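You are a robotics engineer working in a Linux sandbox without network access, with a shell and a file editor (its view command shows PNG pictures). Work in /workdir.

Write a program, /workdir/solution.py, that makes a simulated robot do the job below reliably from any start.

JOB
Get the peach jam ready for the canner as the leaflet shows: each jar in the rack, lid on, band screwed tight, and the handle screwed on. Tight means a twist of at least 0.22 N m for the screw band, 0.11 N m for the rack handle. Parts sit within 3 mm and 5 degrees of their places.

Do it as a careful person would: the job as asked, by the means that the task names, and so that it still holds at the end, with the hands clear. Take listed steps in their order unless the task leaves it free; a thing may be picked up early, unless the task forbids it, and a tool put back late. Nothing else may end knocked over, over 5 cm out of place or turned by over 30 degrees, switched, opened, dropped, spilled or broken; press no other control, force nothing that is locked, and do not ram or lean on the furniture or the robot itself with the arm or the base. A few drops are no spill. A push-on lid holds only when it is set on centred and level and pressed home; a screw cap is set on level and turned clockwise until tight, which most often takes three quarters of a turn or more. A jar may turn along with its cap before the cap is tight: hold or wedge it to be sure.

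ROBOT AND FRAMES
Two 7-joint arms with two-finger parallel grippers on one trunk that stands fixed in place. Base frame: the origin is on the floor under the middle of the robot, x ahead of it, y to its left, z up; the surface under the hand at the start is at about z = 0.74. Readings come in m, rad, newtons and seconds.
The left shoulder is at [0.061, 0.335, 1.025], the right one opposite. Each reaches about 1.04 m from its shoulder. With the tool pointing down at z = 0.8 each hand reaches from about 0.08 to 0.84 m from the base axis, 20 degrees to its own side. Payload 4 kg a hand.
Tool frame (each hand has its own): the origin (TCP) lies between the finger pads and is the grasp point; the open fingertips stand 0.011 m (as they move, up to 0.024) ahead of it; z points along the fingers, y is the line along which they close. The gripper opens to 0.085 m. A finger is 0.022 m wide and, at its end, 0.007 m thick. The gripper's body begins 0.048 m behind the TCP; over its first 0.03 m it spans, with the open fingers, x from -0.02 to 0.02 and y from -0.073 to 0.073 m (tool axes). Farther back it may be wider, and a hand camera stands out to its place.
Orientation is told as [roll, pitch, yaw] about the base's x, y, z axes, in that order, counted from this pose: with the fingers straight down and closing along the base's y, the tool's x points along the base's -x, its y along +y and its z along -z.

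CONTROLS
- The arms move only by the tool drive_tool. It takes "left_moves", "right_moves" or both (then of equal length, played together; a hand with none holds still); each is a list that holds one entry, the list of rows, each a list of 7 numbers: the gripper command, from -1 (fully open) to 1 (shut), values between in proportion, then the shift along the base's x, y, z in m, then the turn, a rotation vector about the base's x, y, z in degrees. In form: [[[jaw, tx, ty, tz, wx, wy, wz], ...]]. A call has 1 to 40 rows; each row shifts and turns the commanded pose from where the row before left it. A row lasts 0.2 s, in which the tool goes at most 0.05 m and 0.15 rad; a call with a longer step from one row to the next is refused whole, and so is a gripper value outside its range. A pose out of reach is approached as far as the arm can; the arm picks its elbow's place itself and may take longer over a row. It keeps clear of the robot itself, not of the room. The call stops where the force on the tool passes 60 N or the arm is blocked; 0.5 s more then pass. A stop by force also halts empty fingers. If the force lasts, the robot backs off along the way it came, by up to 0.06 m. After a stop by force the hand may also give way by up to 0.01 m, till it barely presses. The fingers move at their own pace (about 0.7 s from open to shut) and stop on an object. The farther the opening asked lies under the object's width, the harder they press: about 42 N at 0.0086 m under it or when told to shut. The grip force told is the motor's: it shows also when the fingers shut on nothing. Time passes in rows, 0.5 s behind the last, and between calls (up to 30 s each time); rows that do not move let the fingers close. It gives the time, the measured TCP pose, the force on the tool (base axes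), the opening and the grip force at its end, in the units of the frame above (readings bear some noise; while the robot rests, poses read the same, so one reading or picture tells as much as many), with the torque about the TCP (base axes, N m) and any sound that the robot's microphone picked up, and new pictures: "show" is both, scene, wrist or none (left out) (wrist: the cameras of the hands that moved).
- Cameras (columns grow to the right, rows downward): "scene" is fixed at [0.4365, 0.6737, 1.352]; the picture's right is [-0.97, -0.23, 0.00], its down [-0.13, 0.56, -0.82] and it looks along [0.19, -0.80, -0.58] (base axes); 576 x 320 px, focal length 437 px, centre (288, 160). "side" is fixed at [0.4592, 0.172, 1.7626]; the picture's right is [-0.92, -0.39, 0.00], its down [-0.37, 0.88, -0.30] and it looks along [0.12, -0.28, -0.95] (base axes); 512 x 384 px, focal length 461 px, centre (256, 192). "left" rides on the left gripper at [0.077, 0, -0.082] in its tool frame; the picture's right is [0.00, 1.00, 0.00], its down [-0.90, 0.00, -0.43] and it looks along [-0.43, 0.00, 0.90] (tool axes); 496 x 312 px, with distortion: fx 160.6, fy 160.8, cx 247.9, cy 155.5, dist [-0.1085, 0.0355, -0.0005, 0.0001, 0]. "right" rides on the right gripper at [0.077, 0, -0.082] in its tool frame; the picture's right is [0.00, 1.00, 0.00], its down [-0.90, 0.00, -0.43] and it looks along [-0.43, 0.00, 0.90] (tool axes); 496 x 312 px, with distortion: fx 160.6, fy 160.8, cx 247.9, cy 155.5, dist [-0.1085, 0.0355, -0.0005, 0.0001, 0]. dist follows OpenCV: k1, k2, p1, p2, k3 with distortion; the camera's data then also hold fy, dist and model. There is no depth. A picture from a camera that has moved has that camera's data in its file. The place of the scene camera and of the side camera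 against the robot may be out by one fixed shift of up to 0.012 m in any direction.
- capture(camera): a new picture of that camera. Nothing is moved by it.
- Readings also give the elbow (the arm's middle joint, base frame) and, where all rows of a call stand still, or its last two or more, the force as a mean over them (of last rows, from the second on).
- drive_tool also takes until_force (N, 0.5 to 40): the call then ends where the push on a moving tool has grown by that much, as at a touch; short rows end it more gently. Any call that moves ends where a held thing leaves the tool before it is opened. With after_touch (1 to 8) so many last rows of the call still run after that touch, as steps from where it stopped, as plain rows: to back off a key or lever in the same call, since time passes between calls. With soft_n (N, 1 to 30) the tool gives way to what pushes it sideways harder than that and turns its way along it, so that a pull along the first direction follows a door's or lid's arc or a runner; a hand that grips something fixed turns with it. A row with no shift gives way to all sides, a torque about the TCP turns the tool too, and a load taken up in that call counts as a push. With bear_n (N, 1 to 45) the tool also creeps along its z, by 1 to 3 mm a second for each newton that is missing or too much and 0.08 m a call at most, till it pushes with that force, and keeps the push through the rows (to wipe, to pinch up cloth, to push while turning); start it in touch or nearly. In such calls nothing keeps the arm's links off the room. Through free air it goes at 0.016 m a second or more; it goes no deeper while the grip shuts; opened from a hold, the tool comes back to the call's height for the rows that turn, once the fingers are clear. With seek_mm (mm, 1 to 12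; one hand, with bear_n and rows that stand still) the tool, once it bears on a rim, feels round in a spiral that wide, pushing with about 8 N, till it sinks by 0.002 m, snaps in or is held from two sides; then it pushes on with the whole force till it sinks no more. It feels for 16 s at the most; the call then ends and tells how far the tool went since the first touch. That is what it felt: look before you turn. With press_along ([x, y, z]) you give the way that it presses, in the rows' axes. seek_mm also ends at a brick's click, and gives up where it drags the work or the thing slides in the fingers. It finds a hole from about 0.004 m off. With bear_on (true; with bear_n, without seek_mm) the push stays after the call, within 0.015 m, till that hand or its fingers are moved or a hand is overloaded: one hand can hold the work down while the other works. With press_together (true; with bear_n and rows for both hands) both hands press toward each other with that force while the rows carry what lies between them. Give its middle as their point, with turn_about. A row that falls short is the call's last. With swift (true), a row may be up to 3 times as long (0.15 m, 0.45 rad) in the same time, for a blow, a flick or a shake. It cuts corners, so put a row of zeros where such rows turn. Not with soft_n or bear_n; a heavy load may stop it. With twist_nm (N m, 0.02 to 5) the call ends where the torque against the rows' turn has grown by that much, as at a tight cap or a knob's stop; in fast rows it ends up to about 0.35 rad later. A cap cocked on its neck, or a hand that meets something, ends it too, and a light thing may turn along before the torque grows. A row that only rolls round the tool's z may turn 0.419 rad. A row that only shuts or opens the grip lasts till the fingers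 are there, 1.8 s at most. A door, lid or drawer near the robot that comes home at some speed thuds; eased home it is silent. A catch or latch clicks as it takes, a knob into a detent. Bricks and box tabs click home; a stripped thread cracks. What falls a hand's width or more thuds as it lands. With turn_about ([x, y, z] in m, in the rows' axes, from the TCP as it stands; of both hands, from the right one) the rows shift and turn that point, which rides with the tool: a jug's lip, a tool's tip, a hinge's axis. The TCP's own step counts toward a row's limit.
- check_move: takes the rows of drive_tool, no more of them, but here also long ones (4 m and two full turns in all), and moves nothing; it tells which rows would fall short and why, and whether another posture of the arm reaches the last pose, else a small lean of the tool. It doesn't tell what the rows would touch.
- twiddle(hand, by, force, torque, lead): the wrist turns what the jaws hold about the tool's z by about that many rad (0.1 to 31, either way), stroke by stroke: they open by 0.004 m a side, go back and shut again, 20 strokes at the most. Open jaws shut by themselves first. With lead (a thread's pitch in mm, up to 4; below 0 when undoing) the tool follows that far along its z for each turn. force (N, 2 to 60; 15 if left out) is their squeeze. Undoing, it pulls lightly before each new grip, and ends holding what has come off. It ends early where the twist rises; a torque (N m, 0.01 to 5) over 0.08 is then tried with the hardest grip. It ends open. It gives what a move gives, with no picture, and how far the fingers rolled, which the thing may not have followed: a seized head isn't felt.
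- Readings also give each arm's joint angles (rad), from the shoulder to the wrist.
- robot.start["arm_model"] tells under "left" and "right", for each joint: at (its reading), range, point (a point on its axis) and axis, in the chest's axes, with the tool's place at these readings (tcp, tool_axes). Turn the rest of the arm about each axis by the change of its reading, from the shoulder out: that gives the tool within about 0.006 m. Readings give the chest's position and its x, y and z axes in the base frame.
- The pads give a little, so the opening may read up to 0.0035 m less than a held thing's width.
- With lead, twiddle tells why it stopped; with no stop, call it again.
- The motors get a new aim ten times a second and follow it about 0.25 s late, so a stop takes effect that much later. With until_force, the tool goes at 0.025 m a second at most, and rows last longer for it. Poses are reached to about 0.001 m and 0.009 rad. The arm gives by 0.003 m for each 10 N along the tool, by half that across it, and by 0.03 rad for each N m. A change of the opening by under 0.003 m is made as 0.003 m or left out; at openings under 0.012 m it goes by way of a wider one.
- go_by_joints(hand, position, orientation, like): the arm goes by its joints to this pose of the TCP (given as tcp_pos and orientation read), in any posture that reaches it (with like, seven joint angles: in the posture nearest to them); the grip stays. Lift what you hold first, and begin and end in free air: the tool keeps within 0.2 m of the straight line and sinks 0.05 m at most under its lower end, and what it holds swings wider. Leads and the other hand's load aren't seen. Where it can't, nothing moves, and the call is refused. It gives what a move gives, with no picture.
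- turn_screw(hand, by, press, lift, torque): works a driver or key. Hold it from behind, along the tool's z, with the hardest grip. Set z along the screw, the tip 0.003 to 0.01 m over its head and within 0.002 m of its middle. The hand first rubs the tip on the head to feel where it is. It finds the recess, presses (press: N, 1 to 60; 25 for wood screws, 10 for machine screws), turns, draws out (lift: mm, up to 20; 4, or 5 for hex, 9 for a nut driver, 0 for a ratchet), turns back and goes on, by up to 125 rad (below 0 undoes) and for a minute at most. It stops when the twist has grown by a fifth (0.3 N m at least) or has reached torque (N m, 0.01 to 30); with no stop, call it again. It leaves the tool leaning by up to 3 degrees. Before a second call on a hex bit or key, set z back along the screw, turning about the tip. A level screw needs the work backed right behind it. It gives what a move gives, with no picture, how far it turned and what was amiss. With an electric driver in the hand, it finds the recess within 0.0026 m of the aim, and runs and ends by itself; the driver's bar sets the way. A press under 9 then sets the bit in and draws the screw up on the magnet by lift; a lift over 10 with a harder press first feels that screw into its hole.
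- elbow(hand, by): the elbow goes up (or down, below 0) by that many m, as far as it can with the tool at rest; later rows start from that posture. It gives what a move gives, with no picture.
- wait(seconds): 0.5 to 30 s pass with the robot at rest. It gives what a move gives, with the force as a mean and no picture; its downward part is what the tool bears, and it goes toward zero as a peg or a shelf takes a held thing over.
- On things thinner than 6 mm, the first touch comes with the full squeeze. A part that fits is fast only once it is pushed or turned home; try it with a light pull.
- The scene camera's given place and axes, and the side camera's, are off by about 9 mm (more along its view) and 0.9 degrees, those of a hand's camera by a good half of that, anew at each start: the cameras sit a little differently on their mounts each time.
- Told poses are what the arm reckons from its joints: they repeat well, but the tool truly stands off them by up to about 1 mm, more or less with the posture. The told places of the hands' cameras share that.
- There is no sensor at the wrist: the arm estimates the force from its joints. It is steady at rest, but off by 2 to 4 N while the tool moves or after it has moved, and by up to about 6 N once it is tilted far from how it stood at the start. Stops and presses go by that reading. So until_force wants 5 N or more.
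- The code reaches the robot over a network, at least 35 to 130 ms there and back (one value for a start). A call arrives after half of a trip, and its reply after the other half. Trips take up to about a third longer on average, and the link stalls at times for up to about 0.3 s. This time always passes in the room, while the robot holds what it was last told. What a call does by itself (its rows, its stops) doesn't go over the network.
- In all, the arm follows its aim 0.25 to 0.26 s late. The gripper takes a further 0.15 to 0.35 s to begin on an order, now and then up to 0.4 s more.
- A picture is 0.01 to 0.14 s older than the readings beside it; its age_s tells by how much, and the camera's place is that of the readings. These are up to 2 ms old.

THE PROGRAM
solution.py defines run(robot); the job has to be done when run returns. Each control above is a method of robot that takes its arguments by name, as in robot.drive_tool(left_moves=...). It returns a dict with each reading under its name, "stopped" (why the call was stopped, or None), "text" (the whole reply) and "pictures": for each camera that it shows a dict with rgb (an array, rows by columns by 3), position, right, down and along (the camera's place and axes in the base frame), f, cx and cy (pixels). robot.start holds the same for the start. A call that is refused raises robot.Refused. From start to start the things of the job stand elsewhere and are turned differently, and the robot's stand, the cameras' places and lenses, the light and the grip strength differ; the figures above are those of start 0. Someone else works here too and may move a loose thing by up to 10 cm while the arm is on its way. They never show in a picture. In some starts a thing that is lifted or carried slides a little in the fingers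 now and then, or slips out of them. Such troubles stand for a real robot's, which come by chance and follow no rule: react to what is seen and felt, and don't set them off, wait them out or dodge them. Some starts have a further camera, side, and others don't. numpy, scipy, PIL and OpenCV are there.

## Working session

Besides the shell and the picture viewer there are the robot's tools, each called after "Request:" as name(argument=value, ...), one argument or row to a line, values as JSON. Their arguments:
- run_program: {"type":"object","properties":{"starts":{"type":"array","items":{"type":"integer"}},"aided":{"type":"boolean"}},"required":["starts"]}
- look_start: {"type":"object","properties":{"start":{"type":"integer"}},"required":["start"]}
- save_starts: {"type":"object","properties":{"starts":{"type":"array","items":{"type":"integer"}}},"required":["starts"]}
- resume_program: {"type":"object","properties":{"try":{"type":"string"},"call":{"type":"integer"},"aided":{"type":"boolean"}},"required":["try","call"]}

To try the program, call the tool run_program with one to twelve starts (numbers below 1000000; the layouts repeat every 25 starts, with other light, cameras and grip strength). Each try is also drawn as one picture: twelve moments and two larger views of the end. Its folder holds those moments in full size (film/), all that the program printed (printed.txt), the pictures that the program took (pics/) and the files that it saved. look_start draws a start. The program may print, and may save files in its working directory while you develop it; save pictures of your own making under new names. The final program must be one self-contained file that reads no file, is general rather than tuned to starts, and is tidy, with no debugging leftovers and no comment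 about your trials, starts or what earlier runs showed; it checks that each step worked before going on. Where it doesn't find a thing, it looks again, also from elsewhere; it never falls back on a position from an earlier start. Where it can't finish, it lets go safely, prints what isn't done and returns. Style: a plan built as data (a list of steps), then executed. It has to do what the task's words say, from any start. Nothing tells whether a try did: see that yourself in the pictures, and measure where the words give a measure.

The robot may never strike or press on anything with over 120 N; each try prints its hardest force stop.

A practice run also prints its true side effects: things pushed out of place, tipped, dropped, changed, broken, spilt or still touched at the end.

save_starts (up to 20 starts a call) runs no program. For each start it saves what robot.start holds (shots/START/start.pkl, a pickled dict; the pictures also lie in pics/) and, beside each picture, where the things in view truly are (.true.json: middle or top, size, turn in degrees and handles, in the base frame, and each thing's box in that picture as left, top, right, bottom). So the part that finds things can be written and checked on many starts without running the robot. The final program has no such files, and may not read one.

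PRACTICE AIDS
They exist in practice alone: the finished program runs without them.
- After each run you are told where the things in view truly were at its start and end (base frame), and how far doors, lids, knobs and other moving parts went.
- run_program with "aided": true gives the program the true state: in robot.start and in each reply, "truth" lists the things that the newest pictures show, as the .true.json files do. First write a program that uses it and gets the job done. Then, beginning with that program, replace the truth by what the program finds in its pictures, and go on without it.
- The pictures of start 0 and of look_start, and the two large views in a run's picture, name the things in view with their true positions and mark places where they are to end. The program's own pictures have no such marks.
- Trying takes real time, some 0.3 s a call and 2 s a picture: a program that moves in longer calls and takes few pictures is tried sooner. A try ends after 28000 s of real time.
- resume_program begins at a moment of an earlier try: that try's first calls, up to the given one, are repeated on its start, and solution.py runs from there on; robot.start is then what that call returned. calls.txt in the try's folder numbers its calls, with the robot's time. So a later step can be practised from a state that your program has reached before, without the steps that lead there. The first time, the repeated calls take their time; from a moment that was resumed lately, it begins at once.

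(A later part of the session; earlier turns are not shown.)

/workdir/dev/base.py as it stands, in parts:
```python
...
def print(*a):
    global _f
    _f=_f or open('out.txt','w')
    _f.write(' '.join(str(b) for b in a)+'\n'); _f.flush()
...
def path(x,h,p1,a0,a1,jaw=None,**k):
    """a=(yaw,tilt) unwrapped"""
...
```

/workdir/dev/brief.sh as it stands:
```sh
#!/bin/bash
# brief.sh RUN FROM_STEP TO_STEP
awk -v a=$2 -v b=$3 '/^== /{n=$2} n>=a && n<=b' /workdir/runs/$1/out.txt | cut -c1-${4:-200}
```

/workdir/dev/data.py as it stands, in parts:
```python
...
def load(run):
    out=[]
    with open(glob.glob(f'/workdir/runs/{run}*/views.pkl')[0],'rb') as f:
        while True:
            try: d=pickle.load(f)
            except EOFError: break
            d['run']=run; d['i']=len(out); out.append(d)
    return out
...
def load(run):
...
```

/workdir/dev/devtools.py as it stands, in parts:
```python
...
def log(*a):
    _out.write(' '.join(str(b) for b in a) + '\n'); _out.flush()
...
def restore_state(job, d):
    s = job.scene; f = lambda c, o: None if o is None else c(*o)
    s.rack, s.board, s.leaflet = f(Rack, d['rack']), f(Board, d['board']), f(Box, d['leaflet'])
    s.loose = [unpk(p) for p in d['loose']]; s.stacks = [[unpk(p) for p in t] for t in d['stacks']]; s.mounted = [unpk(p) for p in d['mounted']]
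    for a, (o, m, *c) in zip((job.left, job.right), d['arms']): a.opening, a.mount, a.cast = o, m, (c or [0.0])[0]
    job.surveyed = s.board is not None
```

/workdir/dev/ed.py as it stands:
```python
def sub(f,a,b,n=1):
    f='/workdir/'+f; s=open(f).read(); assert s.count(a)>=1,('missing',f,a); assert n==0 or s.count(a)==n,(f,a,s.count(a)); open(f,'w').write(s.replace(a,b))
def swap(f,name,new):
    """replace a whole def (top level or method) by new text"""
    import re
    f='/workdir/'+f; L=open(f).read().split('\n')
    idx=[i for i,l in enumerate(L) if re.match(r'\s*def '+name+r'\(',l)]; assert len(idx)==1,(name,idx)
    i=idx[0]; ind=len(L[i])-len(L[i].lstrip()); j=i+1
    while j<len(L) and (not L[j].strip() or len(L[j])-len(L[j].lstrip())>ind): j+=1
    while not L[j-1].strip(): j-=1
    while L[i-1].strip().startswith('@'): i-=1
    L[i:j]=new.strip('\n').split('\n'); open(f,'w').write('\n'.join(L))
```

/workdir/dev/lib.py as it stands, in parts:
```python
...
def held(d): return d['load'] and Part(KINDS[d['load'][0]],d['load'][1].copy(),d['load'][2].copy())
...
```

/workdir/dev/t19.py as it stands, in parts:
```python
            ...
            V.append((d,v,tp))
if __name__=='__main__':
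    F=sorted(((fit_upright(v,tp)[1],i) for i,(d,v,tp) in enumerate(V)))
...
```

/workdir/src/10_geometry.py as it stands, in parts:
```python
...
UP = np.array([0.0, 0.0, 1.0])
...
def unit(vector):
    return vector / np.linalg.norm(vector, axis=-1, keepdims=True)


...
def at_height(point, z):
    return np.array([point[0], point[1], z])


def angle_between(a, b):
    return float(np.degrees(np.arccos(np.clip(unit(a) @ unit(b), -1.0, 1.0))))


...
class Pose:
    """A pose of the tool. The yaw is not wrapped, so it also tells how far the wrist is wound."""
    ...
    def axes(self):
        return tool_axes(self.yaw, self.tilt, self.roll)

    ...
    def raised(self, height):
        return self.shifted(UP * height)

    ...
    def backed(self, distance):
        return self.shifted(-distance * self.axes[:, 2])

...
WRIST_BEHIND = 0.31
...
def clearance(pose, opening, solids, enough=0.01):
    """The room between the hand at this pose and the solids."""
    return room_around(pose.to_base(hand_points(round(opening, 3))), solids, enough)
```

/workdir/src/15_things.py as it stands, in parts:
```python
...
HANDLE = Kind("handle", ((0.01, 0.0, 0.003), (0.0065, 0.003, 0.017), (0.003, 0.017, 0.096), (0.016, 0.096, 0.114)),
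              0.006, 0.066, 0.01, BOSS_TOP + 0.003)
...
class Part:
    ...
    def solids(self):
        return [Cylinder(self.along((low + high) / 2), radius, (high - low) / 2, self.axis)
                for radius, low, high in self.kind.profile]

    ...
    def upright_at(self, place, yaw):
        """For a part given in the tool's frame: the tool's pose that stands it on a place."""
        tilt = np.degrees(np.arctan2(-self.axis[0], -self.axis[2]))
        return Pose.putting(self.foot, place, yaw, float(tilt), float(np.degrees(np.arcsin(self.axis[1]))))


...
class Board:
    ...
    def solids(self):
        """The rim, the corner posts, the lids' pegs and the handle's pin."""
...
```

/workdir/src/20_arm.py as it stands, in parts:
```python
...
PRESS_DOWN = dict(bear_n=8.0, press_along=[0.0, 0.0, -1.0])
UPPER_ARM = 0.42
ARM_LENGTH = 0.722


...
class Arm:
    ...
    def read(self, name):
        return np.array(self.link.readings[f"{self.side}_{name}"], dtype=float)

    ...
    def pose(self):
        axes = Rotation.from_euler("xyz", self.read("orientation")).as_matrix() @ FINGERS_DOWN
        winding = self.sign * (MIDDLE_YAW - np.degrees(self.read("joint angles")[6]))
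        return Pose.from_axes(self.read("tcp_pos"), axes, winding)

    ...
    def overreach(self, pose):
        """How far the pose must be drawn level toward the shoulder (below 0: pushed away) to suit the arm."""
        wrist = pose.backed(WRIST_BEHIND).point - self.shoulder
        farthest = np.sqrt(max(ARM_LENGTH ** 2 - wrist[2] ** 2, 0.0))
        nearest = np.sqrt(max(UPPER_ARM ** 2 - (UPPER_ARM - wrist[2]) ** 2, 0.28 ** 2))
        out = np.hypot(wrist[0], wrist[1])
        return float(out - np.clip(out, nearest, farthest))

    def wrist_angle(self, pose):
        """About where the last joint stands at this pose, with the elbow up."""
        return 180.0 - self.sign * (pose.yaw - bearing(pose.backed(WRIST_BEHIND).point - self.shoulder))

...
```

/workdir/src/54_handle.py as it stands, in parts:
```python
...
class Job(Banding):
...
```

```bash
cd /workdir; dev/brief.sh 029_start5 23 28 210 | grep -v "exact" | head -80
```

```text
== 23 lay the handle ready call 488 t 768.9 cpu 82
     locate_handle see_handle #119 handle  NONE, prior err [1.6 -6.0 -0.1] lean 91/91
     locate_handle see_handle #120 handle  shift [0.1 7.7 0.1] err [2.1 0.3 -0.0] lean 91/91
     take right [655.8 -375.0 758.0] [-162.    1.    0.] w 0.0068
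     feel lay_handle_down short [0.2] right [-340.   -4.   -0.] F [1.  2.4 3. ] w 0.0068
     locate_handle see_handle #121 handle  shift [3.0 0.5 0.0] err [0.8 0.1 0.2] lean 87/87
== 24 tighten the far right band call 505 t 804.3 cpu 85
     plan_tightening right [-276.   44.    0.] [272.  30.   0.]
     twist 0.41 [0.05 0.35 0.47 0.39] [0.13 0.37 0.42 0.43] fN 33.0 -169.0 rel 144.0 rack -91.0
== 25 tighten the near right band call 528 t 845.3 cpu 85
     plan_tightening right [-264.   44.    0.] [284.  30.   0.]
     twist 0.39 [-0.01  0.32  0.35  0.33  0.33  0.15  0.16  0.4   0.44] [0.05 0.29 0.32 0.29 0.3  0.2  0.22 0.39 0.52] fN 31.3 133.0 rel 214.0 rack -91.0
     twist 0.42 [0.06 0.48 0.55] [0.09 0.37 0.5 ] fN 33.6 133.0 rel 212.0 rack -91.0
== 26 tighten the near left band call 564 t 900.3 cpu 86
     plan_tightening left [264.  44.   0.] [-268.   30.    0.]
     twist 0.45 [0.13 0.26 0.39 0.44 0.6 ] [0.03 0.27 0.4  0.47 0.55] fN 33.5 152.0 rel 173.0 rack -91.0
== 27 tighten the far left band call 587 t 941.1 cpu 86
     plan_tightening left [246.  44.   0.] [-286.   30.    0.]
     twist 0.45 [-0.04  0.2   0.37  0.31  0.14  0.1   0.36  0.45  0.53] [0.03 0.29 0.4  0.38 0.18 0.12 0.33 0.45 0.57] fN 32.1 149.0 rel 258.0 rack -91.0
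== 28 screw the handle on call 614 t 986.6 cpu 87
     rack #122 shift [2.4 0.8] 0.0 err [0.3 0.1]
     locate_handle see_handle #123 handle  shift [0.2 0.3 -0.1] err [1.1 0.3 0.2] lean 87/87
     take right [630.4 -338.8 757.9] [-159.  -37.    0.] w 0.0068
     measure_held_handle see_held_handle #124 handle  shift [-1.8 -0.7 3.8] err [-1.0 -0.2 -0.0] lean 90/87
   ! 627 right hand out of reach, approached as far as the arm can: row 23 (row 23: joint 6 at its end (1 is at the shoulder); short by 0.0 m and 0.105 rad)
TROUBLE call 627 drive_tool was refused: row 1 steps farther than a row can; nothing moved [('screw_handle', 2021), ('mount_handle', 1992), ('travel', 1314), ('follow', 594), ('drive', 589), ('call', 503)]
     right t 1016.6 [ 0.5907 -0.0069  0.93  ] [-223.1   52.9   -0.1] F [ 1.7  0.5 -1.1] T [-0.21  0.13  0.46] w 0.0068 33.5 j [ 0.2  1.4 -0.7  0.1  3.  -2.   1.9]
   ! 629 right hand out of reach, approached as far as the arm can: row 1 (row 1: joint 5, 6 at its end (1 is at the shoulder); short by 0.005 m and 0.0 rad)
   ! 630 right hand out of reach, approached as far as the arm can: row 12 (row 12: joint 5, 7 at its end (1 is at the shoulder); short by 0.016 m and 0.087 ra
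     feel lay_handle_down short [0.4] right [-160.  -34.    0.] F [ 2.   2.3 -0.5] w 0.0068
TROUBLE call 641 go_by_joints was refused: it found no way there; nothing moved [('recover', 2070), ('rest', 1321), ('unfold', 1327), ('call', 503)]
     unfold right [ 0.5  0.9  1.6  1.7  2.2 -1.6 -1.7] -> [-0.4  0.4 -0.1  1.7  0.   1.1  0.5]
     rack #125 shift [-2.1 0.2] -0.5 err [-1.8 0.2]
     survey board [ 0.565  -0.2994  0.753 ] leaflet True missing [0, 0, 0, 0] h[629.2 -340.6]
     rack #131 shift [2.2 -0.2] 0.5 err [0.4 0.0]
     locate_handle see_handle #132 handle  shift [-0.1 1.1 0.1] err [0.7 -0.2 0.2] lean 87/87
     take right [629.1 -339.5 758.0] [-160.  -37.    0.] w 0.0068
     measure_held_handle see_held_handle #133 handle  shift [-1.8 -0.2 4.2] err [-1.5 -0.5 0.8] lean 90/87
     measure_held_handle see_held_handle #134 handle  shift [0.9 -0.7 0.9] err [-1.3 -0.6 2.0] lean 1/3
     feel mount_handle short [1.1] right [-30.  52.  -0.] F [0.6 2.6 0. ] w 0.0068
   ! 680 the right tool went since the first touch: [-0.0026, -0.0022, -0.0083]
   ! 680 stopped in row 6 (right hand): it sank and bears again, or is held from two sides; the commanded pose is now the measured one
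     rack #135 shift [-1.7 -0.9] -0.1 err [-0.3 0.1]
     measure screw_handle #135 handle 0.73 shift [0.4 -0.4 0.0] err [0.1 -0.3 0.0] lean 0/0
   ! 689 fingers rolled: 7.994
   ! 690 fingers rolled: 7.994
   ! 691 fingers rolled: 2.635
   ! 691 stopped: the twist at the wrist rose to the torque asked for
     turn_knob True [('g rack', [0.603, -0.016, 0.757], -93.0), ('handle', [0.603, -0.016, 0.818], 128.0)]
```

```bash
cd /workdir; grep -h unfold runs/029_*/out.txt | cut -c1-150 | grep -v "^     unfold .* \[ *0.2 \|\[-0.8  0.7" | head -40; dev/brief.sh 029_start1 8 8 190 | grep -v exact | head -60
```

```text
     unfold right [-0.6  0.6 -1.4  1.5  0.6  1.5  2.4] -> [-0.4  0.4  0.   1.7 -0.   1.1  0.5]
     unfold left [-0.6  0.4 -1.1  1.4  0.4  1.5  2.6] -> [-0.4  0.4 -0.   1.7  0.   1.1  0.5]
     unfold right [ 0.1  0.6 -0.7  1.2  0.4  1.4  2.4] -> [-0.4  0.4 -0.   1.7 -0.   1.1  0.5]
     unfold left [-1.   0.6 -1.   1.6  0.5  1.2  0.1] -> [-0.4  0.4 -0.   1.7  0.   1.1  0.5]
     unfold left [ 0.   0.6 -0.7  1.2  0.3  1.4  2.5] -> [-0.4  0.4 -0.   1.7  0.   1.1  0.5]
     unfold right [ 0.6  0.4  1.1  1.6 -0.4  1.4 -2.6] -> [-0.4  0.4 -0.   1.7  0.   1.1  0.5]
     unfold left [ 0.4  0.6 -0.3  0.9  0.2  1.6  2.5] -> [-0.4  0.4 -0.   1.7  0.   1.1  0.5]
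     unfold right [ 0.6  0.7  1.3  1.6 -0.6  1.4 -2.4] -> [-0.4  0.4 -0.   1.7  0.   1.1  0.5]
     unfold left [-0.   0.4 -0.4  1.4  0.2  1.4  2.8] -> [-0.3  0.4  0.   1.7 -0.   1.1  0.5]
     unfold right [-0.4  0.6 -1.   1.6  0.5  1.3  2.4] -> [-0.4  0.4 -0.   1.7  0.   1.1  0.5]
     unfold left [-0.4  0.6 -0.9  1.5  0.5  1.3  2.6] -> [-0.4  0.4 -0.   1.7  0.   1.1  0.5]
     unfold right [ 0.1  0.4 -0.6  1.5  0.2  1.4  2.4] -> [-0.3  0.4  0.   1.7  0.   1.1  0.5]
     unfold right [-0.7  0.7 -1.1  1.5  0.6  1.4  2.6] -> [-0.4  0.4 -0.   1.7  0.   1.1  0.5]
     unfold left [ 0.3  0.4 -0.4  1.4  0.2  1.4  2.4] -> [-0.4  0.4 -0.   1.7  0.   1.1  0.5]
     unfold right [ 0.7  0.5  1.1  1.6 -0.5  1.3 -2.7] -> [-0.4  0.4 -0.   1.7  0.   1.1  0.5]
TROUBLE call 641 go_by_joints was refused: it found no way there; nothing moved [('recover', 2070), ('rest', 1321), ('unfold', 1327), ('call', 503)]
     unfold right [ 0.5  0.9  1.6  1.7  2.2 -1.6 -1.7] -> [-0.4  0.4 -0.1  1.7  0.   1.1  0.5]
== 8 set the far right jar in its place call 80 t 142.0 cpu 27
     measure pick #26 jar 0.75 shift [0.2 -0.3 0.0] err [-0.5 -0.2 0.0] lean 0/0
     measure_freely pick #27 jar 0.68 shift [0.0 0.2 0.0] err [-0.5 0.0 0.0] lean 0/0
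     take left [551.5 296.0 744.0] [150.  -9.   0.] w 0.0561
   ! 90 stopped in row 1 (left hand): the held thing left the tool; the commanded pose is now the measured one
TROUBLE call 90 the jar has slipped from the left hand [('fill', 1655), ('set_down', 1616), ('see_seat', 1570), ('look_from', 1345), ('travel', 1312), ('check_load', 542)]
     left t 156.3 [0.5487 0.2972 0.8353] [150.3  -8.8   0.2] F [-0.1 -0.1  0.8] T [-0.04  0.02 -0.13] w 0.0361 0.1 j [ 0.2  0.6  0.3  1.8 -0.4  0.7  0.9]
     measure review #29 jar 0.35 NONE, prior err [7.4 -83.6 0.0] lean 0/0
     measure review #30 jar 0.25 NONE, prior err [7.4 -83.6 0.0] lean 0/0
     review [] []
     survey board [ 0.6153 -0.25    0.753 ] leaflet True missing [0, 0, 0, 0] l[615.4 -171.8] b[693.2 -249.8] b[529.7 -431.3] b[693.3 -171.6] b[615.1 -328.1] l[537.0 -171.7] l[615.3 -249.2] 
     measure pick #36 jar 0.74 shift [0.6 -1.2 0.0] err [-0.5 -1.0 0.0] lean 0/0
     measure_freely pick #37 jar 0.68 shift [-0.1 1.2 0.0] err [-0.7 0.3 0.0] lean 0/0
     take left [549.3 295.3 744.0] [170.  -9.   0.] w 0.0557
   ! 123 stopped in row 1 (left hand): the held thing left the tool; the commanded pose is now the measured one
TROUBLE call 123 the jar has slipped from the left hand [('fill', 1655), ('set_down', 1616), ('see_seat', 1570), ('look_from', 1345), ('travel', 1312), ('check_load', 542)]
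     left t 218.9 [0.5475 0.2948 0.8357] [170.3  -9.2   0. ] F [-0.1 -1.3 -0.3] T [0.16 0.01 0.05] w 0.0361 0.0 j [ 0.3  0.6  0.3  1.8 -0.4  0.6  0.4]
     measure review #39 jar 0.32 NONE, prior err [7.0 -83.5 0.0] lean 0/0
     measure review #40 jar 0.29 NONE, prior err [7.0 -83.5 0.0] lean 0/0
     review [] []
     survey board [ 0.6152 -0.2501  0.753 ] leaflet True missing [0, 0, 0, 0] b[615.3 -327.6] l[615.4 -171.7] b[529.5 -431.5] b[693.3 -249.8] j[636.7 199.2] b[693.5 -172.1] j[643.6 290.1] l[
     measure pick #46 jar 0.75 NONE, prior err [-0.9 0.2 0.0] lean 0/0
TROUBLE call 149 the jar is not where it was [('fill', 1655), ('pick', 1547)]
     left t 272.2 [0.5452 0.2939 0.8577] [240.3  -9.   -0.1] F [-0.8  0.1 -1.3] T [-0.15 -0.03  0.14] w 0.07 0.1 j [ 0.6  0.6  0.6  1.7 -0.3  0.8 -0.9]
     measure review #48 jar 0.36 NONE, prior err [7.0 -84.3 0.0] lean 0/0
     measure review #49 jar 0.27 NONE, prior err [7.0 -84.3 0.0] lean 0/0
     review [] []
     survey board [ 0.6148 -0.2505  0.753 ] leaflet True missing [0, 0, 0, 0] b[529.3 -431.4] b[693.1 -249.6] b[692.4 -172.1] l[614.7 -172.0] b[616.0 -328.0] j[636.8 199.3] j[641.5 290.9] l[
     measure pick #55 jar 0.83 shift [0.8 -1.2 0.0] err [-0.3 0.2 0.0] lean 0/0
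     measure_freely pick #56 jar 0.76 shift [0.1 0.2 0.0] err [-0.2 0.4 0.0] lean 0/0
     take left [547.8 296.4 744.0] [120.  -9.   0.] w 0.0557
     measure_freely line_up #58 jar 0.78 shift [0.1 -0.0 0.0] err [0.1 -0.0 -0.4] lean 0/0
     feel lower short [-0.1] left [120.  -9.   0.] F [-0.2 -0.6  0.2] w 0.0552
     measure set_down #59 jar 0.72 shift [1.3 -0.1 0.0] err [-0.5 -0.0 0.0] lean 0/0
     measure set_down #60 jar 0.81 shift [1.3 -0.3 0.0] err [-0.5 -0.2 0.0] lean 0/0
```

```bash
cd /workdir; grep -B4 -A2 "slipped" runs/029_start5/out.txt | cut -c1-170; grep -h "feel mount_handle" runs/02[4-9]*/out.txt | cut -c1-90; grep -l "left the tool" runs/*/out.txt; sed -n 1,60p dev/sheet.py; sed -n 86,92p runs/029_start1/calls.txt | cut -c1-250
```

```text
     measure pick #37 jar 0.96 shift [-0.6 0.1 0.0] err [-1.9 -0.4 0.0] lean 0/0
     measure_freely pick #38 jar 0.77 shift [-0.3 -0.2 0.0] err [-2.2 -0.6 0.0] lean 0/0
     take left [591.8 158.4 744.0] [210.  -0.  -0.] w 0.0555
   ! 127 stopped in row 4 (left hand): the held thing left the tool; the commanded pose is now the measured one
TROUBLE call 127 the jar has slipped from the left hand [('fill', 1655), ('set_down', 1616), ('see_seat', 1570), ('look_from', 1345), ('travel', 1312), ('check_load', 542
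     left t 202.5 [0.5687 0.0947 0.8861] [210.   -0.2  -0.3] F [-2.   1.7  1.4] T [-0.01 -0.24  0.04] w 0.036 0.0 j [ 0.8  0.8  0.6  1.3 -0.4  1.2 -0.6]
     rack #39 shift [-0.8 0.3] -0.0 err [-2.0 -0.1]
     feel mount_handle short [-2.0] right [-30.  55.   0.] F [-2.7 -2.4  2.9] w 0.0068
     feel mount_handle short [2.0] right [-30.  53.  -0.] F [0.4 1.8 1.9] w 0.0069
     feel mount_handle short [0.6] left [30. 54.  0.] F [-2.2  0.3  4.3] w 0.0067
     feel mount_handle short [1.7] right [-30.  53.   0.] F [3.2 0.5 0.8] w 0.0067
     feel mount_handle short [1.2] right [-30.  55.   0.] F [ 0.4 -1.1  1.1] w 0.0069
     feel mount_handle short [2.2] right [-30.  54.  -0.] F [ 0.7 -2.  -0.6] w 0.0068
     feel mount_handle short [2.4] right [-30.  57.   0.] F [-0.9  2.1  1.7] w 0.0067
     feel mount_handle short [-4.5] right [-30.  51.   0.] F [1.7 2.9 4.2] w 0.0068
     feel mount_handle short [0.4] right [-30.  56.  -0.] F [-1.5 -2.3  0.1] w 0.0069
     feel mount_handle short [0.4] right [-30.  57.  -0.] F [0.6 0.4 4.4] w 0.0068
     feel mount_handle short [-0.7] right [-30.  62.  -0.] F [ 2.2 -0.5  5.5] w 0.0068
     feel mount_handle short [-0.4] right [-30.  53.   0.] F [-0.9 -1.6  3. ] w 0.0066
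     feel mount_handle short [1.4] right [-30.  51.   0.] F [ 0.3  1.1 -0.8] w 0.0068
     feel mount_handle short [2.6] right [-30.  56.  -0.] F [0.8 1.5 0.4] w 0.0068
     feel mount_handle short [-3.8] right [-30.  50.   0.] F [ 1.1 -1.7 -3.4] w 0.0067
     feel mount_handle short [1.1] right [-30.  51.   0.] F [-1.3  1.6 -1.5] w 0.0068
     feel mount_handle short [3.0] right [-20.  57.   0.] F [-1.5  0.9  3.6] w 0.0067
     feel mount_handle short [1.5] right [-30.  49.  -0.] F [ 1.  -1.9 -1.4] w 0.0068
     feel mount_handle short [1.1] right [-30.  52.  -0.] F [0.6 2.6 0. ] w 0.0068
runs/009_start3/out.txt
runs/010_start3/out.txt
runs/027_start5/out.txt
runs/029_start1/out.txt
runs/029_start5/out.txt
from data import *
import sys
ims=[]
for spec in sys.argv[1:]:
    r,ids=spec.split(':'); D=load(r)
    for i in ids.split(','):
        d=D[int(i)]; im=pic(d)['rgb'][40:280,118:378]; im=cv2.resize(im,None,fx=1.5,fy=1.5,interpolation=cv2.INTER_CUBIC)
        cv2.putText(im,f"{r[4:]} #{i} {d['tag'].split('<')[0]}",(4,14),0,0.5,(0,255,0),1); ims.append(im)
save('a',ims,3)
86 152.7 s drive_tool
87 152.8 s capture
88 154.8 s drive_tool
89 155.6 s drive_tool
90 156.3 s drive_tool
91 157.1 s drive_tool
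92 158.1 s drive_tool
```

```bash
cd /workdir; dev/brief.sh 027_start5 15 26 170 | grep -v exact | grep -A22 "== 19\|== 21\|== 25" | head -90
```

```text
== 19 set the near left band on its jar call 356 t 561.7 cpu 71
     measure pick #82 band 0.81 shift [-1.2 0.0 0.0] err [-0.8 -0.4 0.0] lean 0/0
     measure_freely pick #83 band 0.86 shift [-0.3 -0.1 0.0] err [-1.2 -0.5 0.0] lean 0/0
     take right [641.8 -300.5 748.0] [-330.   -0.    0.] w 0.0568
     rack #84 shift [1.5 0.8] 0.4 err [-0.3 0.2]
     measure see_seat #84 lid 0.61 shift [0.6 1.0 0.0] err [-0.4 -0.2 -0.0] lean 0/0
     measure_freely line_up #85 band 0.77 shift [-0.1 0.2 0.0] err [-0.4 -0.8 0.2] lean 0/0
     feel lower short [-2.7] right [-300.   -0.    0.] F [2.3 1.7 3.9] w 0.0568
     measure lower #86 band 0.85 shift [0.6 0.1 0.0] err [-0.8 -1.2 1.0] lean 0/0
     lower True short [-2.7] F [0.9 1.3 8.2]
     measure set_down #87 band 0.81 shift [0.6 0.1 0.0] err [-0.8 -1.1 1.0] lean 0/0
== 20 screw the near left band down call 381 t 592.6 cpu 74
     plan_strokes right (0.0, -60.0, -280.0)
     measure see_band #88 band 0.76 shift [1.8 1.2 0.0] err [1.0 0.1 1.0] lean 0/0
     measure see_band #88 band 0.55 shift [-0.8 1.0 0.0] err [-1.6 -0.1 -6.0] lean 0/0
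     see_band z 0.821
     measure see_band #89 band 0.56 shift [-0.4 -4.8 0.0] err [-0.4 -5.7 7.0] lean 0/0
     measure see_band #89 band 0.75 shift [0.3 0.3 0.0] err [0.3 -0.6 -0.0] lean 0/0
     see_band z 0.814
== 21 set the near right band on its jar call 406 t 658.0 cpu 75
     measure pick #90 band 0.83 shift [-0.0 -0.4 0.0] err [0.4 -0.9 0.0] lean 0/0
     measure_freely pick #91 band 0.80 shift [0.1 -0.1 0.0] err [0.5 -1.0 0.0] lean 0/0
     take right [643.5 -223.0 748.0] [-230.   -9.   -0.] w 0.0568
     rack #92 shift [1.7 1.6] -1.0 err [0.4 -0.3]
     measure see_seat #92 lid 0.70 shift [-0.4 0.3 0.0] err [-0.2 0.2 -0.0] lean 0/0
     measure_freely line_up #93 band 0.78 shift [-0.4 -0.0 0.0] err [0.2 -0.8 -0.1] lean 0/0
     feel lower short [4.4] right [-230.   -9.   -0.] F [ 1.7  1.2 -0.1] w 0.0572
     measure lower #94 band 0.59 shift [-1.5 2.2 0.0] err [-2.7 0.3 -5.0] lean 0/3
     lower True short [3.2] F [-0.5  0.3  8.1]
     measure set_down #95 band 0.43 NONE, prior err [-1.2 -0.8 1.0] lean 0/14
     measure set_down #96 band 0.66 shift [1.6 0.8 0.0] err [0.4 -0.0 1.0] lean 0/14
== 22 screw the near right band down call 434 t 688.9 cpu 78
     plan_strokes right (0.0, -60.0, -280.0)
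     measure see_band #97 band 0.58 shift [-0.4 -0.2 0.0] err [0.0 -0.3 1.0] lean 0/14
     measure see_band #97 band 0.55 shift [1.6 0.1 0.0] err [2.0 0.0 -6.0] lean 0/14
     see_band z 0.821
     measure see_band #98 band 0.62 shift [-0.7 -5.0 0.0] err [-0.7 -5.3 7.0] lean 0/0
     measure see_band #98 band 0.78 shift [-0.3 -0.3 0.0] err [-0.3 -0.6 -0.0] lean 0/0
     see_band z 0.814
== 23 lay the handle ready call 460 t 753.1 cpu 79
     locate_handle see_handle #99 handle  shift [-2.2 1.8 -0.0] err [-1.2 -1.1 -0.2] lean 91/91
     take right [652.6 -376.5 757.9] [-72.   0.  -1.] w 0.0159
--
== 25 tighten the near right band call 541 t 885.3 cpu 91
     plan_tightening right [-264.   44.    0.] [284.  30.   0.]
     twist False [-0.01 -0.03 -0.04 -0.03 -0.02 -0.03 -0.03 -0.02 -0.03] [0.   0.   0.   0.   0.03 0.   0.   0.   0.  ] fN 34.1 -130.0 rel 81.0 rack -91.0
     twist False [-0.01 -0.01  0.    0.01 -0.02 -0.03 -0.   -0.   -0.02] [0. 0. 0. 0. 0. 0. 0. 0. 0.] fN 33.4 -130.0 rel 66.0 rack -91.0
     twist False [0.05 0.03 0.01 0.04 0.04 0.04 0.04 0.03 0.03] [0.   0.   0.   0.05 0.   0.   0.05 0.   0.  ] fN 33.3 -130.0 rel 49.0 rack -91.0
     twist False [-0.    0.01  0.01  0.01  0.    0.02  0.    0.01  0.03] [0. 0. 0. 0. 0. 0. 0. 0. 0.] fN 32.9 -130.0 rel 34.0 rack -91.0
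     twist False [-0.01  0.    0.   -0.   -0.01  0.01 -0.    0.01  0.01] [0. 0. 0. 0. 0. 0. 0. 0. 0.] fN 33.7 -130.0 rel 18.0 rack -91.0
     twist False [0.04 0.03 0.01 0.04 0.   0.03 0.02 0.03 0.  ] [0. 0. 0. 0. 0. 0. 0. 0. 0.] fN 33.2 -130.0 rel 2.0 rack -91.0
TROUBLE call 642 the band does not get tight [('tighten', 1741)]
     left t 1008.0 [ 0.5523 -0.0213  0.8682] [283.9  29.5   0.2] F [-1.4  0.8  0.5] T [-0.02  0.01  0.06] w 0.066 0.0 j [ 0.5  0.7  0.1  1.6 -0.8  0.7 -1.6]
     right t 1008.0 [ 0.5678 -0.1123  0.8321] [-263.9   44.     0.1] F [ 2.4  2.7 -1.8] T [-0.21  0.15  0.3 ] w 0.066 0.0 j [-0.2  0.9 -0.3  1.5 -0.6  0.9 -1. ]
     rack #107 shift [1.2 0.6] 0.4 err [-1.4 1.7]
     survey board [ 0.5666 -0.3     0.753 ] leaflet True missing [0, 0, 0, 0] h[632.2 -339.4]
     plan_tightening right [-264.   44.    0.] [284.  30.   0.]
     twist False [0.03 0.04 0.05 0.05 0.05 0.07 0.07 0.06 0.07] [0.   0.02 0.02 0.07 0.07 0.07 0.07 0.07 0.07] fN 33.4 -130.0 rel 346.0 rack -91.0
     twist False [-0.04 -0.04 -0.05 -0.04 -0.05 -0.05 -0.04 -0.04 -0.04] [0.   0.07 0.07 0.07 0.   0.07 0.   0.   0.  ] fN 33.5 -130.0 rel 330.0 rack -91.0
     twist False [ 0.    0.02 -0.01  0.03 -0.02 -0.01  0.02 -0.01  0.02] [0. 0. 0. 0. 0. 0. 0. 0. 0.] fN 33.4 -130.0 rel 315.0 rack -91.0
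     twist False [-0.03  0.   -0.01 -0.02 -0.   -0.01  0.03  0.04  0.02] [0.   0.07 0.07 0.07 0.07 0.07 0.02 0.09 0.02] fN 33.8 -130.0 rel 299.0 rack -91.0
     twist False [-0.01  0.    0.01 -0.02 -0.03 -0.05 -0.04  0.03  0.01] [0.07 0.07 0.07 0.07 0.07 0.07 0.   0.07 0.07] fN 33.9 -130.0 rel 283.0 rack -91.0
     twist False [-0.03 -0.    0.01  0.   -0.01  0.01 -0.    0.01  0.01] [0. 0. 0. 0. 0. 0. 0. 0. 0.] fN 33.8 -130.0 rel 267.0 rack -91.0
TROUBLE call 761 the band does not get tight [('tighten', 1741)]
     left t 1163.0 [ 0.554  -0.0204  0.8678] [283.9  29.8   0.1] F [-1.3  0.6  0.6] T [ 0.03 -0.04 -0.09] w 0.066 0.1 j [ 0.5  0.7  0.1  1.6 -0.8  0.7 -1.6]
     right t 1163.0 [ 0.5692 -0.1105  0.8332] [-264.2   44.     0. ] F [ 2.9  2.5 -3.1] T [0.01 0.27 0.42] w 0.0664 0.1 j [-0.2  0.9 -0.4  1.5 -0.6  0.9 -1.1]
```

```bash
cd /workdir; grep -A14 "TROUBLE call 127" runs/029_start5/out.txt | cut -c1-260; cd dev; python3 sheet.py 029_start5:38,39,40 029_start1:46,55,27
```

```text
TROUBLE call 127 the jar has slipped from the left hand [('fill', 1655), ('set_down', 1616), ('see_seat', 1570), ('look_from', 1345), ('travel', 1312), ('check_load', 542)]
     left t 202.5 [0.5687 0.0947 0.8861] [210.   -0.2  -0.3] F [-2.   1.7  1.4] T [-0.01 -0.24  0.04] w 0.036 0.0 j [ 0.8  0.8  0.6  1.3 -0.4  1.2 -0.6]
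     rack #39 shift [-0.8 0.3] -0.0 err [-2.0 -0.1]
     measure review #40 jar 0.30 NONE, prior err [-4.8 -84.3 0.0] lean 0/0
     measure review #41 jar 0.39 NONE, prior err [-4.8 -84.3 0.0] lean 0/0
     review [] []
     survey board [ 0.5652 -0.2998  0.753 ] leaflet True missing [0, 0, 0, 0] b[643.0 -299.8] b[643.3 -221.9] h[655.8 -382.7] b[448.5 -474.0] b[565.0 -377.7] l[565.2 -222.1] l[566.2 -301.1] j[580.0 164.8] l[486.7 -221.7] l[487.0 -301.6]
     measure pick #47 jar 0.66 shift [0.7 -0.3 0.0] err [-1.3 0.4 0.0] lean 0/0
     measure_freely pick #48 jar 0.79 shift [0.2 0.5 0.7] err [-1.3 1.0 0.7] lean 0/0
     take left [580.9 164.9 744.0] [170.  -0.  -0.] w 0.0552
     measure_freely line_up #50 jar 0.73 shift [0.1 0.1 0.8] err [-1.1 0.7 0.8] lean 0/0
     feel lower short [1.0] left [150.   0.  -0.] F [-3.1  1.7  1. ] w 0.0552
     measure set_down #51 jar 0.57 shift [-0.4 0.5 0.0] err [-2.2 1.2 0.0] lean 0/0
     measure set_down #52 jar 0.65 shift [0.2 -0.5 0.0] err [-1.6 0.2 0.0] lean 0/0
== 11 set the far left lid in its place call 172 t 279.1 cpu 51
```

View /workdir/v/a.png

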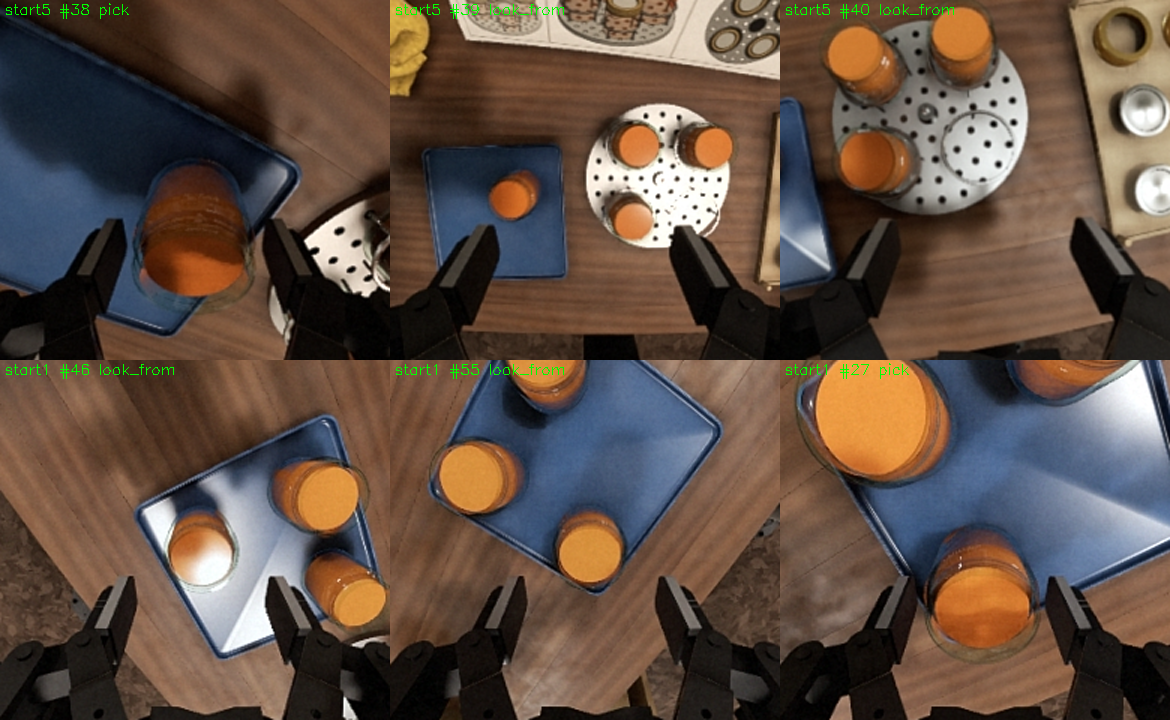

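```bash
cd /workdir; grep -h "lower False" runs/029_start{16,1,18,19,5,12,15}/out.txt | cut -c1-100; echo; grep -h "lower True" runs/029_*/out.txt | awk '{print $4,$5,$6}' | tr '\n' ' '; echo; grep -h "NONE" runs/029_start{16,1,18,19,5,12,15}/out.txt | grep -v "review" | cut -c1-120; grep -h "twist " runs/029_*/out.txt | awk '{print $2}' | tr '\n' ' '; grep -h "turn_knob\|rolled" runs/029_*/out.txt | cut -c1-60 | awk '{print $NF}' | tr '\n' ' '
```

```text
     lower False off [-0.2 0.0 3.1] F [ 1.2  0.2 -0.2]
     lower False off [0.1 -0.4 2.0] F [ 2.1  1.1 -1.8]
     lower False off [0.0 -0.7 4.8] F [ 0.2 -1.6  1.3]
     lower False off [-1.0 -0.2 6.4] F [-1.  -0.2  7.4]
     lower False off [-0.8 -1.8 -2.0] F [-3.  -1.7  8. ]

[-1.5 -1.1 -0.1] [-0.1 0.2 -0.5] [0.2 -0.6 -0.7] [-0.6 0.7 -0.6] [-1.1 -0.3 -1.0] [0.1 -0.4 -0.6] [-1.4 1.1 -0.7] [0.4 0.0 -0.7] [-0.0 -0.6 -0.7] [-0.9 0.2 -3.0] [0.6 -0.3 -0.5] [-1.1 -0.4 -1.1] [-1.1 0.1 -1.0] [-1.0 -0.3 -0.7] [-0.5 -0.7 -0.7] [-1.7 0.2 -0.8] [-1.1 -0.0 -0.6] [-0.4 -0.3 0.1] [-0.3 -0.0 -0.5] [-0.4 -0.9 -0.9] [-0.8 0.5 -0.7] [-0.8 -1.0 -0.7] [-1.0 1.0 -0.8] [0.2 0.5 -1.7] [-1.2 -0.3 -0.8] [-0.5 0.2 -0.8] [0.2 0.7 -0.5] [-0.9 0.3 -0.9] [0.2 0.0 -1.0] 
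     measure see_band #77 band 0.43 NONE, prior err [1.1 0.1 -6.0] lean 0/0
     measure pick #46 jar 0.75 NONE, prior err [-0.9 0.2 0.0] lean 0/0
     measure set_down #125 band 0.72 NONE, prior err [-0.0 0.6 1.0] lean 0/0
     measure_held_handle see_held_handle #149 handle  NONE, prior err [-1.3 0.4 -0.7] lean 0/0
     measure see_band #103 band 0.44 NONE, prior err [-0.2 0.7 -6.0] lean 0/0
     measure see_band #112 band 0.43 NONE, prior err [0.4 0.7 -6.0] lean 0/0
     rack #119 NONE
     measure_held_handle see_held_handle #112 handle  NONE, prior err [-1.9 1.0 -0.4] lean 0/1
     locate_handle see_handle #119 handle  NONE, prior err [1.6 -6.0 -0.1] lean 91/91
     measure set_down #30 jar 0.44 NONE, prior err [-0.2 0.4 0.0] lean 0/0
     measure set_down #23 jar 0.44 NONE, prior err [-0.9 0.5 0.0] lean 0/0
0.51 0.43 0.57 0.62 716 0.42 0.44 0.49 0.44 606 0.49 0.46 0.45 0.46 622 0.55 0.48 0.45 0.51 616 0.41 0.42 0.41 0.41 615 0.39 0.42 0.46 0.42 0.4 635 0.41 0.39 0.42 0.45 0.45 691 7.994 7.994 2.129 -178. 7.994 7.994 3.264 -119 7.994 7.994 2.67 -98.0 7.994 7.994 2.147 -101. 7.994 7.994 2.635 -84.0 7.994 7.994 2.635 -92.0) 7.994 7.994 2.635 -93. 
```

```bash
cd /workdir; cat dev/data.py; cat dev/resume.py; sed -n 1,40p dev/t29.py
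```

```text
import pickle, glob, numpy as np, cv2, os
np.set_printoptions(precision=4, suppress=True, linewidth=200)
def load(run):
    out=[]
    with open(glob.glob(f'/workdir/runs/{run}*/views.pkl')[0],'rb') as f:
        while True:
            try: d=pickle.load(f)
            except EOFError: break
            d['run']=run; d['i']=len(out); out.append(d)
    return out
def pic(d): return {**d['pic'],'rgb':cv2.imdecode(d['pic']['rgb'],1)}
def save(name,ims,cols=3):
    h=max(i.shape[0] for i in ims);w=max(i.shape[1] for i in ims)
    rows=(len(ims)+cols-1)//cols
    M=np.zeros((rows*h,cols*w,3),np.uint8)
    for k,i in enumerate(ims):
        if i.ndim==2: i=np.dstack([i]*3)
        M[(k//cols)*h:(k//cols)*h+i.shape[0],(k%cols)*w:(k%cols)*w+i.shape[1]]=np.clip(i,0,255)
    cv2.imwrite('/workdir/v/'+name+'.png',M[...,::-1])
RUNS=['022_start10','023_start1/','023_start2/','023_start7','023_start13','023_start20','023_start22']
RUNS=[r.rstrip('/') for r in RUNS]
def load(run):
    out=[]
    with open(f'/workdir/runs/{run}/views.pkl','rb') as f:
        while True:
            try: d=pickle.load(f)
            except EOFError: break
            d['run']=run; d['i']=len(out); out.append(d)
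    return out
"""resume.py RUN STEP [STOP_AT] : appends the saved state to solution.py and prints the call to resume at"""
import sys, pickle, base64
run, number = sys.argv[1], int(sys.argv[2])
with open(f'/workdir/runs/{run}/states.pkl','rb') as f:
    while True:
        s=pickle.load(f)
        if s[1]==number: break
open('/workdir/solution.py','a').write('\nRESUME = %r\nSTOP_AT = %s\n'%(base64.b64encode(pickle.dumps(s)), sys.argv[3] if len(sys.argv)>3 else None))
print('call',s[0])
from lib import *
d=load('027_start17')[25]; v=mk(d,d['mount']); p=held(d).in_base(v.pose)
t=min(things(d,'jar'),key=lambda t:np.linalg.norm(t['centre']-p.along(0.031))); T=tpart(JAR,t)
hinge=v.pose.axes[:,1]; shifts = np.array([0.005 * np.cross(hinge, UP), 0.001 * hinge, 0.005 * UP])
f=lambda s:((s.foot-T.foot)@spin(v.pose.yaw)*1000).round(1)
s,fit=fit_upright(v,p); print('steady',f(s),fit); s2,fit=fit_upright(v,T); print('true',f(s2),fit)
for rise in (0,-0.004,-0.008,-0.012):
    for g,sup in rim_peaks(v,JAR,p.foot+UP*rise,0.015,0.3)[:3]:
        q,fit=fit_free(v,g,shifts,4*hinge[None]); print(rise,f(g),round(sup,2),f(q),round(q.lean),round(fit,2))
save('a',[overlay(v,[s],half=60),overlay(v,[s2],half=60)],2)
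```

```bash
cd /workdir; cat dev/devtools.py | cut -c1-220; cat dev/lib.py | cut -c1-220
```

```text
# ---- development only ----
import pickle, sys, time, traceback, base64
np.set_printoptions(precision=4, suppress=True, linewidth=200)
_out = open('out.txt', 'w')
def log(*a):
    _out.write(' '.join(str(b) for b in a) + '\n'); _out.flush()
def mm(v): return '[' + ' '.join('%.1f' % (x * 1e3) for x in np.atleast_1d(v)) + ']'
def show(arm, tag=''):
    p = arm.pose; L = arm.link.readings
    log(tag, arm.side, 't', L['time_s'], p.point, p.angles.round(1), 'F', arm.read('wrist_force'), 'T', arm.read('torque'), 'w', arm.width, L[arm.side + '_finger_force'], 'j', arm.read('joint angles').round(1))
KINDS = {k.name: k for k in (JAR, LID, BAND, HANDLE, STUD)}
NAMES = {'jar': 'jam jar', 'lid': 'flat canning lid', 'band': 'screw band', 'handle': 'rack handle', 'rack': 'canning rack', 'stud': 'canning rack'}
pk = lambda p: None if p is None else (p.kind.name, p.foot.copy(), p.axis.copy())
unpk = lambda p: None if p is None else Part(KINDS[p[0]], np.array(p[1]), np.array(p[2]))
def dump_state(job):
    s = job.scene; f = lambda o: None if o is None else tuple(vars(o).values())
    return dict(rack=f(s.rack), board=f(s.board), leaflet=f(s.leaflet), loose=[pk(p) for p in s.loose], stacks=[[pk(p) for p in t] for t in s.stacks], mounted=[pk(p) for p in s.mounted],
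                arms=[(a.opening, a.mount, a.cast) for a in (job.left, job.right)])
def restore_state(job, d):
    s = job.scene; f = lambda c, o: None if o is None else c(*o)
    s.rack, s.board, s.leaflet = f(Rack, d['rack']), f(Board, d['board']), f(Box, d['leaflet'])
    s.loose = [unpk(p) for p in d['loose']]; s.stacks = [[unpk(p) for p in t] for t in d['stacks']]; s.mounted = [unpk(p) for p in d['mounted']]
    for a, (o, m, *c) in zip((job.left, job.right), d['arms']): a.opening, a.mount, a.cast = o, m, (c or [0.0])[0]
    job.surveyed = s.board is not None
import glob, time
from data import *
for _f in sorted(glob.glob('/workdir/src/[1-3]*.py')): exec(compile(open(_f).read(), _f, 'exec'))
def log(*a): print(*a)
KINDS={k.name:k for k in (JAR,LID,BAND,HANDLE)}
NAMES = {'jar': 'jam jar', 'lid': 'flat canning lid', 'band': 'screw band','handle':'rack handle','rack':'canning rack','board':'board'}
def things(d,n): return [t for t in d['truth'] if NAMES[n] in t['name']]
def tpart(kind,t): return Part(kind, np.array(t['centre'])-UP*kind.height/2)
try: MOUNTS=pickle.load(open('/workdir/dev/mounts.pkl','rb'))
except Exception: MOUNTS={}
def held(d): return d['load'] and Part(KINDS[d['load'][0]],d['load'][1].copy(),d['load'][2].copy())
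def mk(d,mount=None):
    if mount is None: mount=MOUNTS.get((d['run'],d['side']), d['mount'])
    return View(pic(d),Pose(*d['pose']),d['width'],mount,d['cast'] if 'cast' in d else cast_of(d))
def overlay(v,parts,centre=None,half=45,k=4,colors=((0,255,0),(255,0,0),(0,128,255),(255,0,255))):
    c=v.project(parts[0].top if centre is None else centre).round().astype(int)
    im=cv2.warpAffine(v.rgb,np.array([[k,0,-(c[0]-half)*k],[0,k,-(c[1]-half)*k]],float),(2*half*k,)*2,flags=cv2.INTER_CUBIC).clip(0,255).astype(np.uint8)
    for p,col in zip(parts,colors):
        for u in v.project(rim_outline(v,p,rims_shown(v,p))[0] if p.kind in RIMS else p.points()): cv2.circle(im,tuple(((u-c+half)*k).round().astype(int).tolist()),1,col,-1)
    return im

_CAST={}
def cast_of(d):
    k=(d['run'],d['side'])
    if k not in _CAST:
        C=[x for x in load(d['run']) if x['side']==d['side'] and 'calibrate' in x['tag'] and things(x,'rack')][-5:]
        _CAST[k]=colour_cast([mk({**x,'cast':0.0},x['mount']) for x in C],Rack(at_height(np.array(things(C[-1],'rack')[0]['centre']),RACK_FLOOR),0)) if C else 0.0
    return _CAST[k]
```

```bash
cd /workdir; python3 - <<'E'
import sys; sys.path.insert(0,'dev')
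from ed import *
# wrist bend
sub('src/20_arm.py','UPPER_ARM = 0.42\n','UPPER_ARM = 0.42\nFOREARM = 0.314\n')
swap('src/20_arm.py','reaches','''
    def wrist_bend(self, pose):
        """About the angle between the forearm and the tool at this pose, with the elbow up."""
        wrist = pose.backed(WRIST_BEHIND).point - self.shoulder
        span, out = np.linalg.norm(wrist), unit(wrist)
        along = (UPPER_ARM ** 2 - FOREARM ** 2 + span ** 2) / (2.0 * span)
        elbow = out * along + unit(UP - out * out[2]) * np.sqrt(max(UPPER_ARM ** 2 - along ** 2, 0.0))
        return angle_between(wrist - elbow, pose.axes[:, 2])

    def reaches(self, *poses):
        return all(self.overreach(pose) == 0.0 and abs(self.wrist_angle(pose)) < 160.0
                   and self.wrist_bend(pose) < 105.0 for pose in poses)
''')
E
cat > dev/t30.py <<'E'
from lib import *
for _f in sorted(glob.glob('/workdir/src/[45]*.py')): exec(compile(open(_f).read(), _f, 'exec'))
src=open('/workdir/dev/devtools.py').read().replace("_out = open('out.txt', 'w')","").replace("def log(","def _log(")
exec(src)
class R: start={}
def job_at(d):
    j=Job(R()); restore_state(j,d['state']); return j
if __name__=='__main__':
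  for run in ['029_start5','029_start16','029_start19','029_start15','029_start12','027_start4','027_start20']:
    for d in [d for d in load(run) if d['tag'].startswith('see_held_handle')][::2]:
        j=job_at(d); arm=j.right if d['side']=='right' else j.left; h=held(d)
        out=[]
        for yaw in arm.yaws:
            p=h.upright_at(at_height(j.scene.rack.centre,HANDLE.seat),yaw)
            if arm.overreach(p)==0 and abs(arm.wrist_angle(p))<160: out.append('%d:%.0f/%.0f'%(yaw,1e3*min(clearance(p.raised(u),HANDLE.opening,j.scene.solids(),0.012) for u in (0,.02,.045)),arm.wrist_bend(p)))
        print(run,d['i'],round(p.tilt),' '.join(out))
  for p,j6 in ((Pose(np.array([0.47,-0.48,0.96]),-170),1.1),(Pose(np.array([0.5907,-0.0069,0.93]),-223.1,52.9),2.04),(Pose(np.array([0.7157,0.1832,0.8884]),-150,-30),0.9),(Pose(np.array([0.5678,-0.1123,0.8321]),-264,44),0.9)):
    print(j.right.wrist_bend(p),np.degrees(j6))
E
cd dev; python3 t30.py
```

```text
029_start5 124 50 10:12/33 0:12/36 -10:12/42 -20:12/49 -30:12/58 -40:12/68 -50:12/78 -60:12/90 -70:12/105 -230:12/103 -240:12/89 -250:12/77 -260:12/67 -270:12/57 -280:12/48 -290:12/41 -300:12/36 -310:12/32
029_start5 134 53 10:12/39 0:12/41 -10:12/45 -20:12/52 -30:12/60 -40:12/70 -50:12/80 -60:12/92 -230:11/106 -240:11/91 -250:11/79 -260:12/68 -270:12/59 -280:12/51 -290:12/45 -300:12/40 -310:12/39
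029_start16 117 50 20:12/24 10:12/31 0:12/40 -10:12/50 -20:12/62 -30:12/75 -250:12/79 -260:12/65 -270:12/53 -280:12/42 -290:12/33 -300:12/25
029_start19 112 50 10:12/25 0:12/32 -10:12/41 -20:12/51 -30:12/62 -40:12/75 -250:12/90 -260:12/74 -270:12/62 -280:12/51 -290:12/41 -300:12/32 -310:12/25
029_start15 110 50 10:12/27 0:12/31 -10:12/37 -20:12/45 -30:12/55 -40:12/65 -50:12/76 -60:12/89 -250:12/89 -260:12/76 -270:12/64 -280:12/54 -290:12/45 -300:12/37 -310:12/31 -320:12/27
029_start12 120 50 10:12/30 0:12/34 -10:12/41 -20:12/49 -30:11/58 -40:12/68 -50:12/79 -60:12/92 -240:12/95 -250:12/81 -260:12/70 -270:12/60 -280:12/50 -290:12/42 -300:12/35 -310:12/31
027_start4 93 50 10:12/29 0:12/35 -10:12/43 -20:12/52 -30:12/62 -40:12/73 -50:12/86 -240:12/95 -250:12/80 -260:12/68 -270:12/57 -280:12/48 -290:12/39 -300:12/32 -310:12/27
027_start20 99 50 20:12/27 10:12/30 0:12/36 -10:12/44 -20:12/53 -30:12/63 -40:12/74 -50:12/87 -240:12/91 -250:12/77 -260:12/66 -270:12/55 -280:12/46 -290:12/38 -300:12/32 -310:12/28
62.46662062009168 63.02535746439056
120.07900926745013 116.88339020668793
49.61758022987817 51.56620156177409
59.76479818487152 51.56620156177409
```

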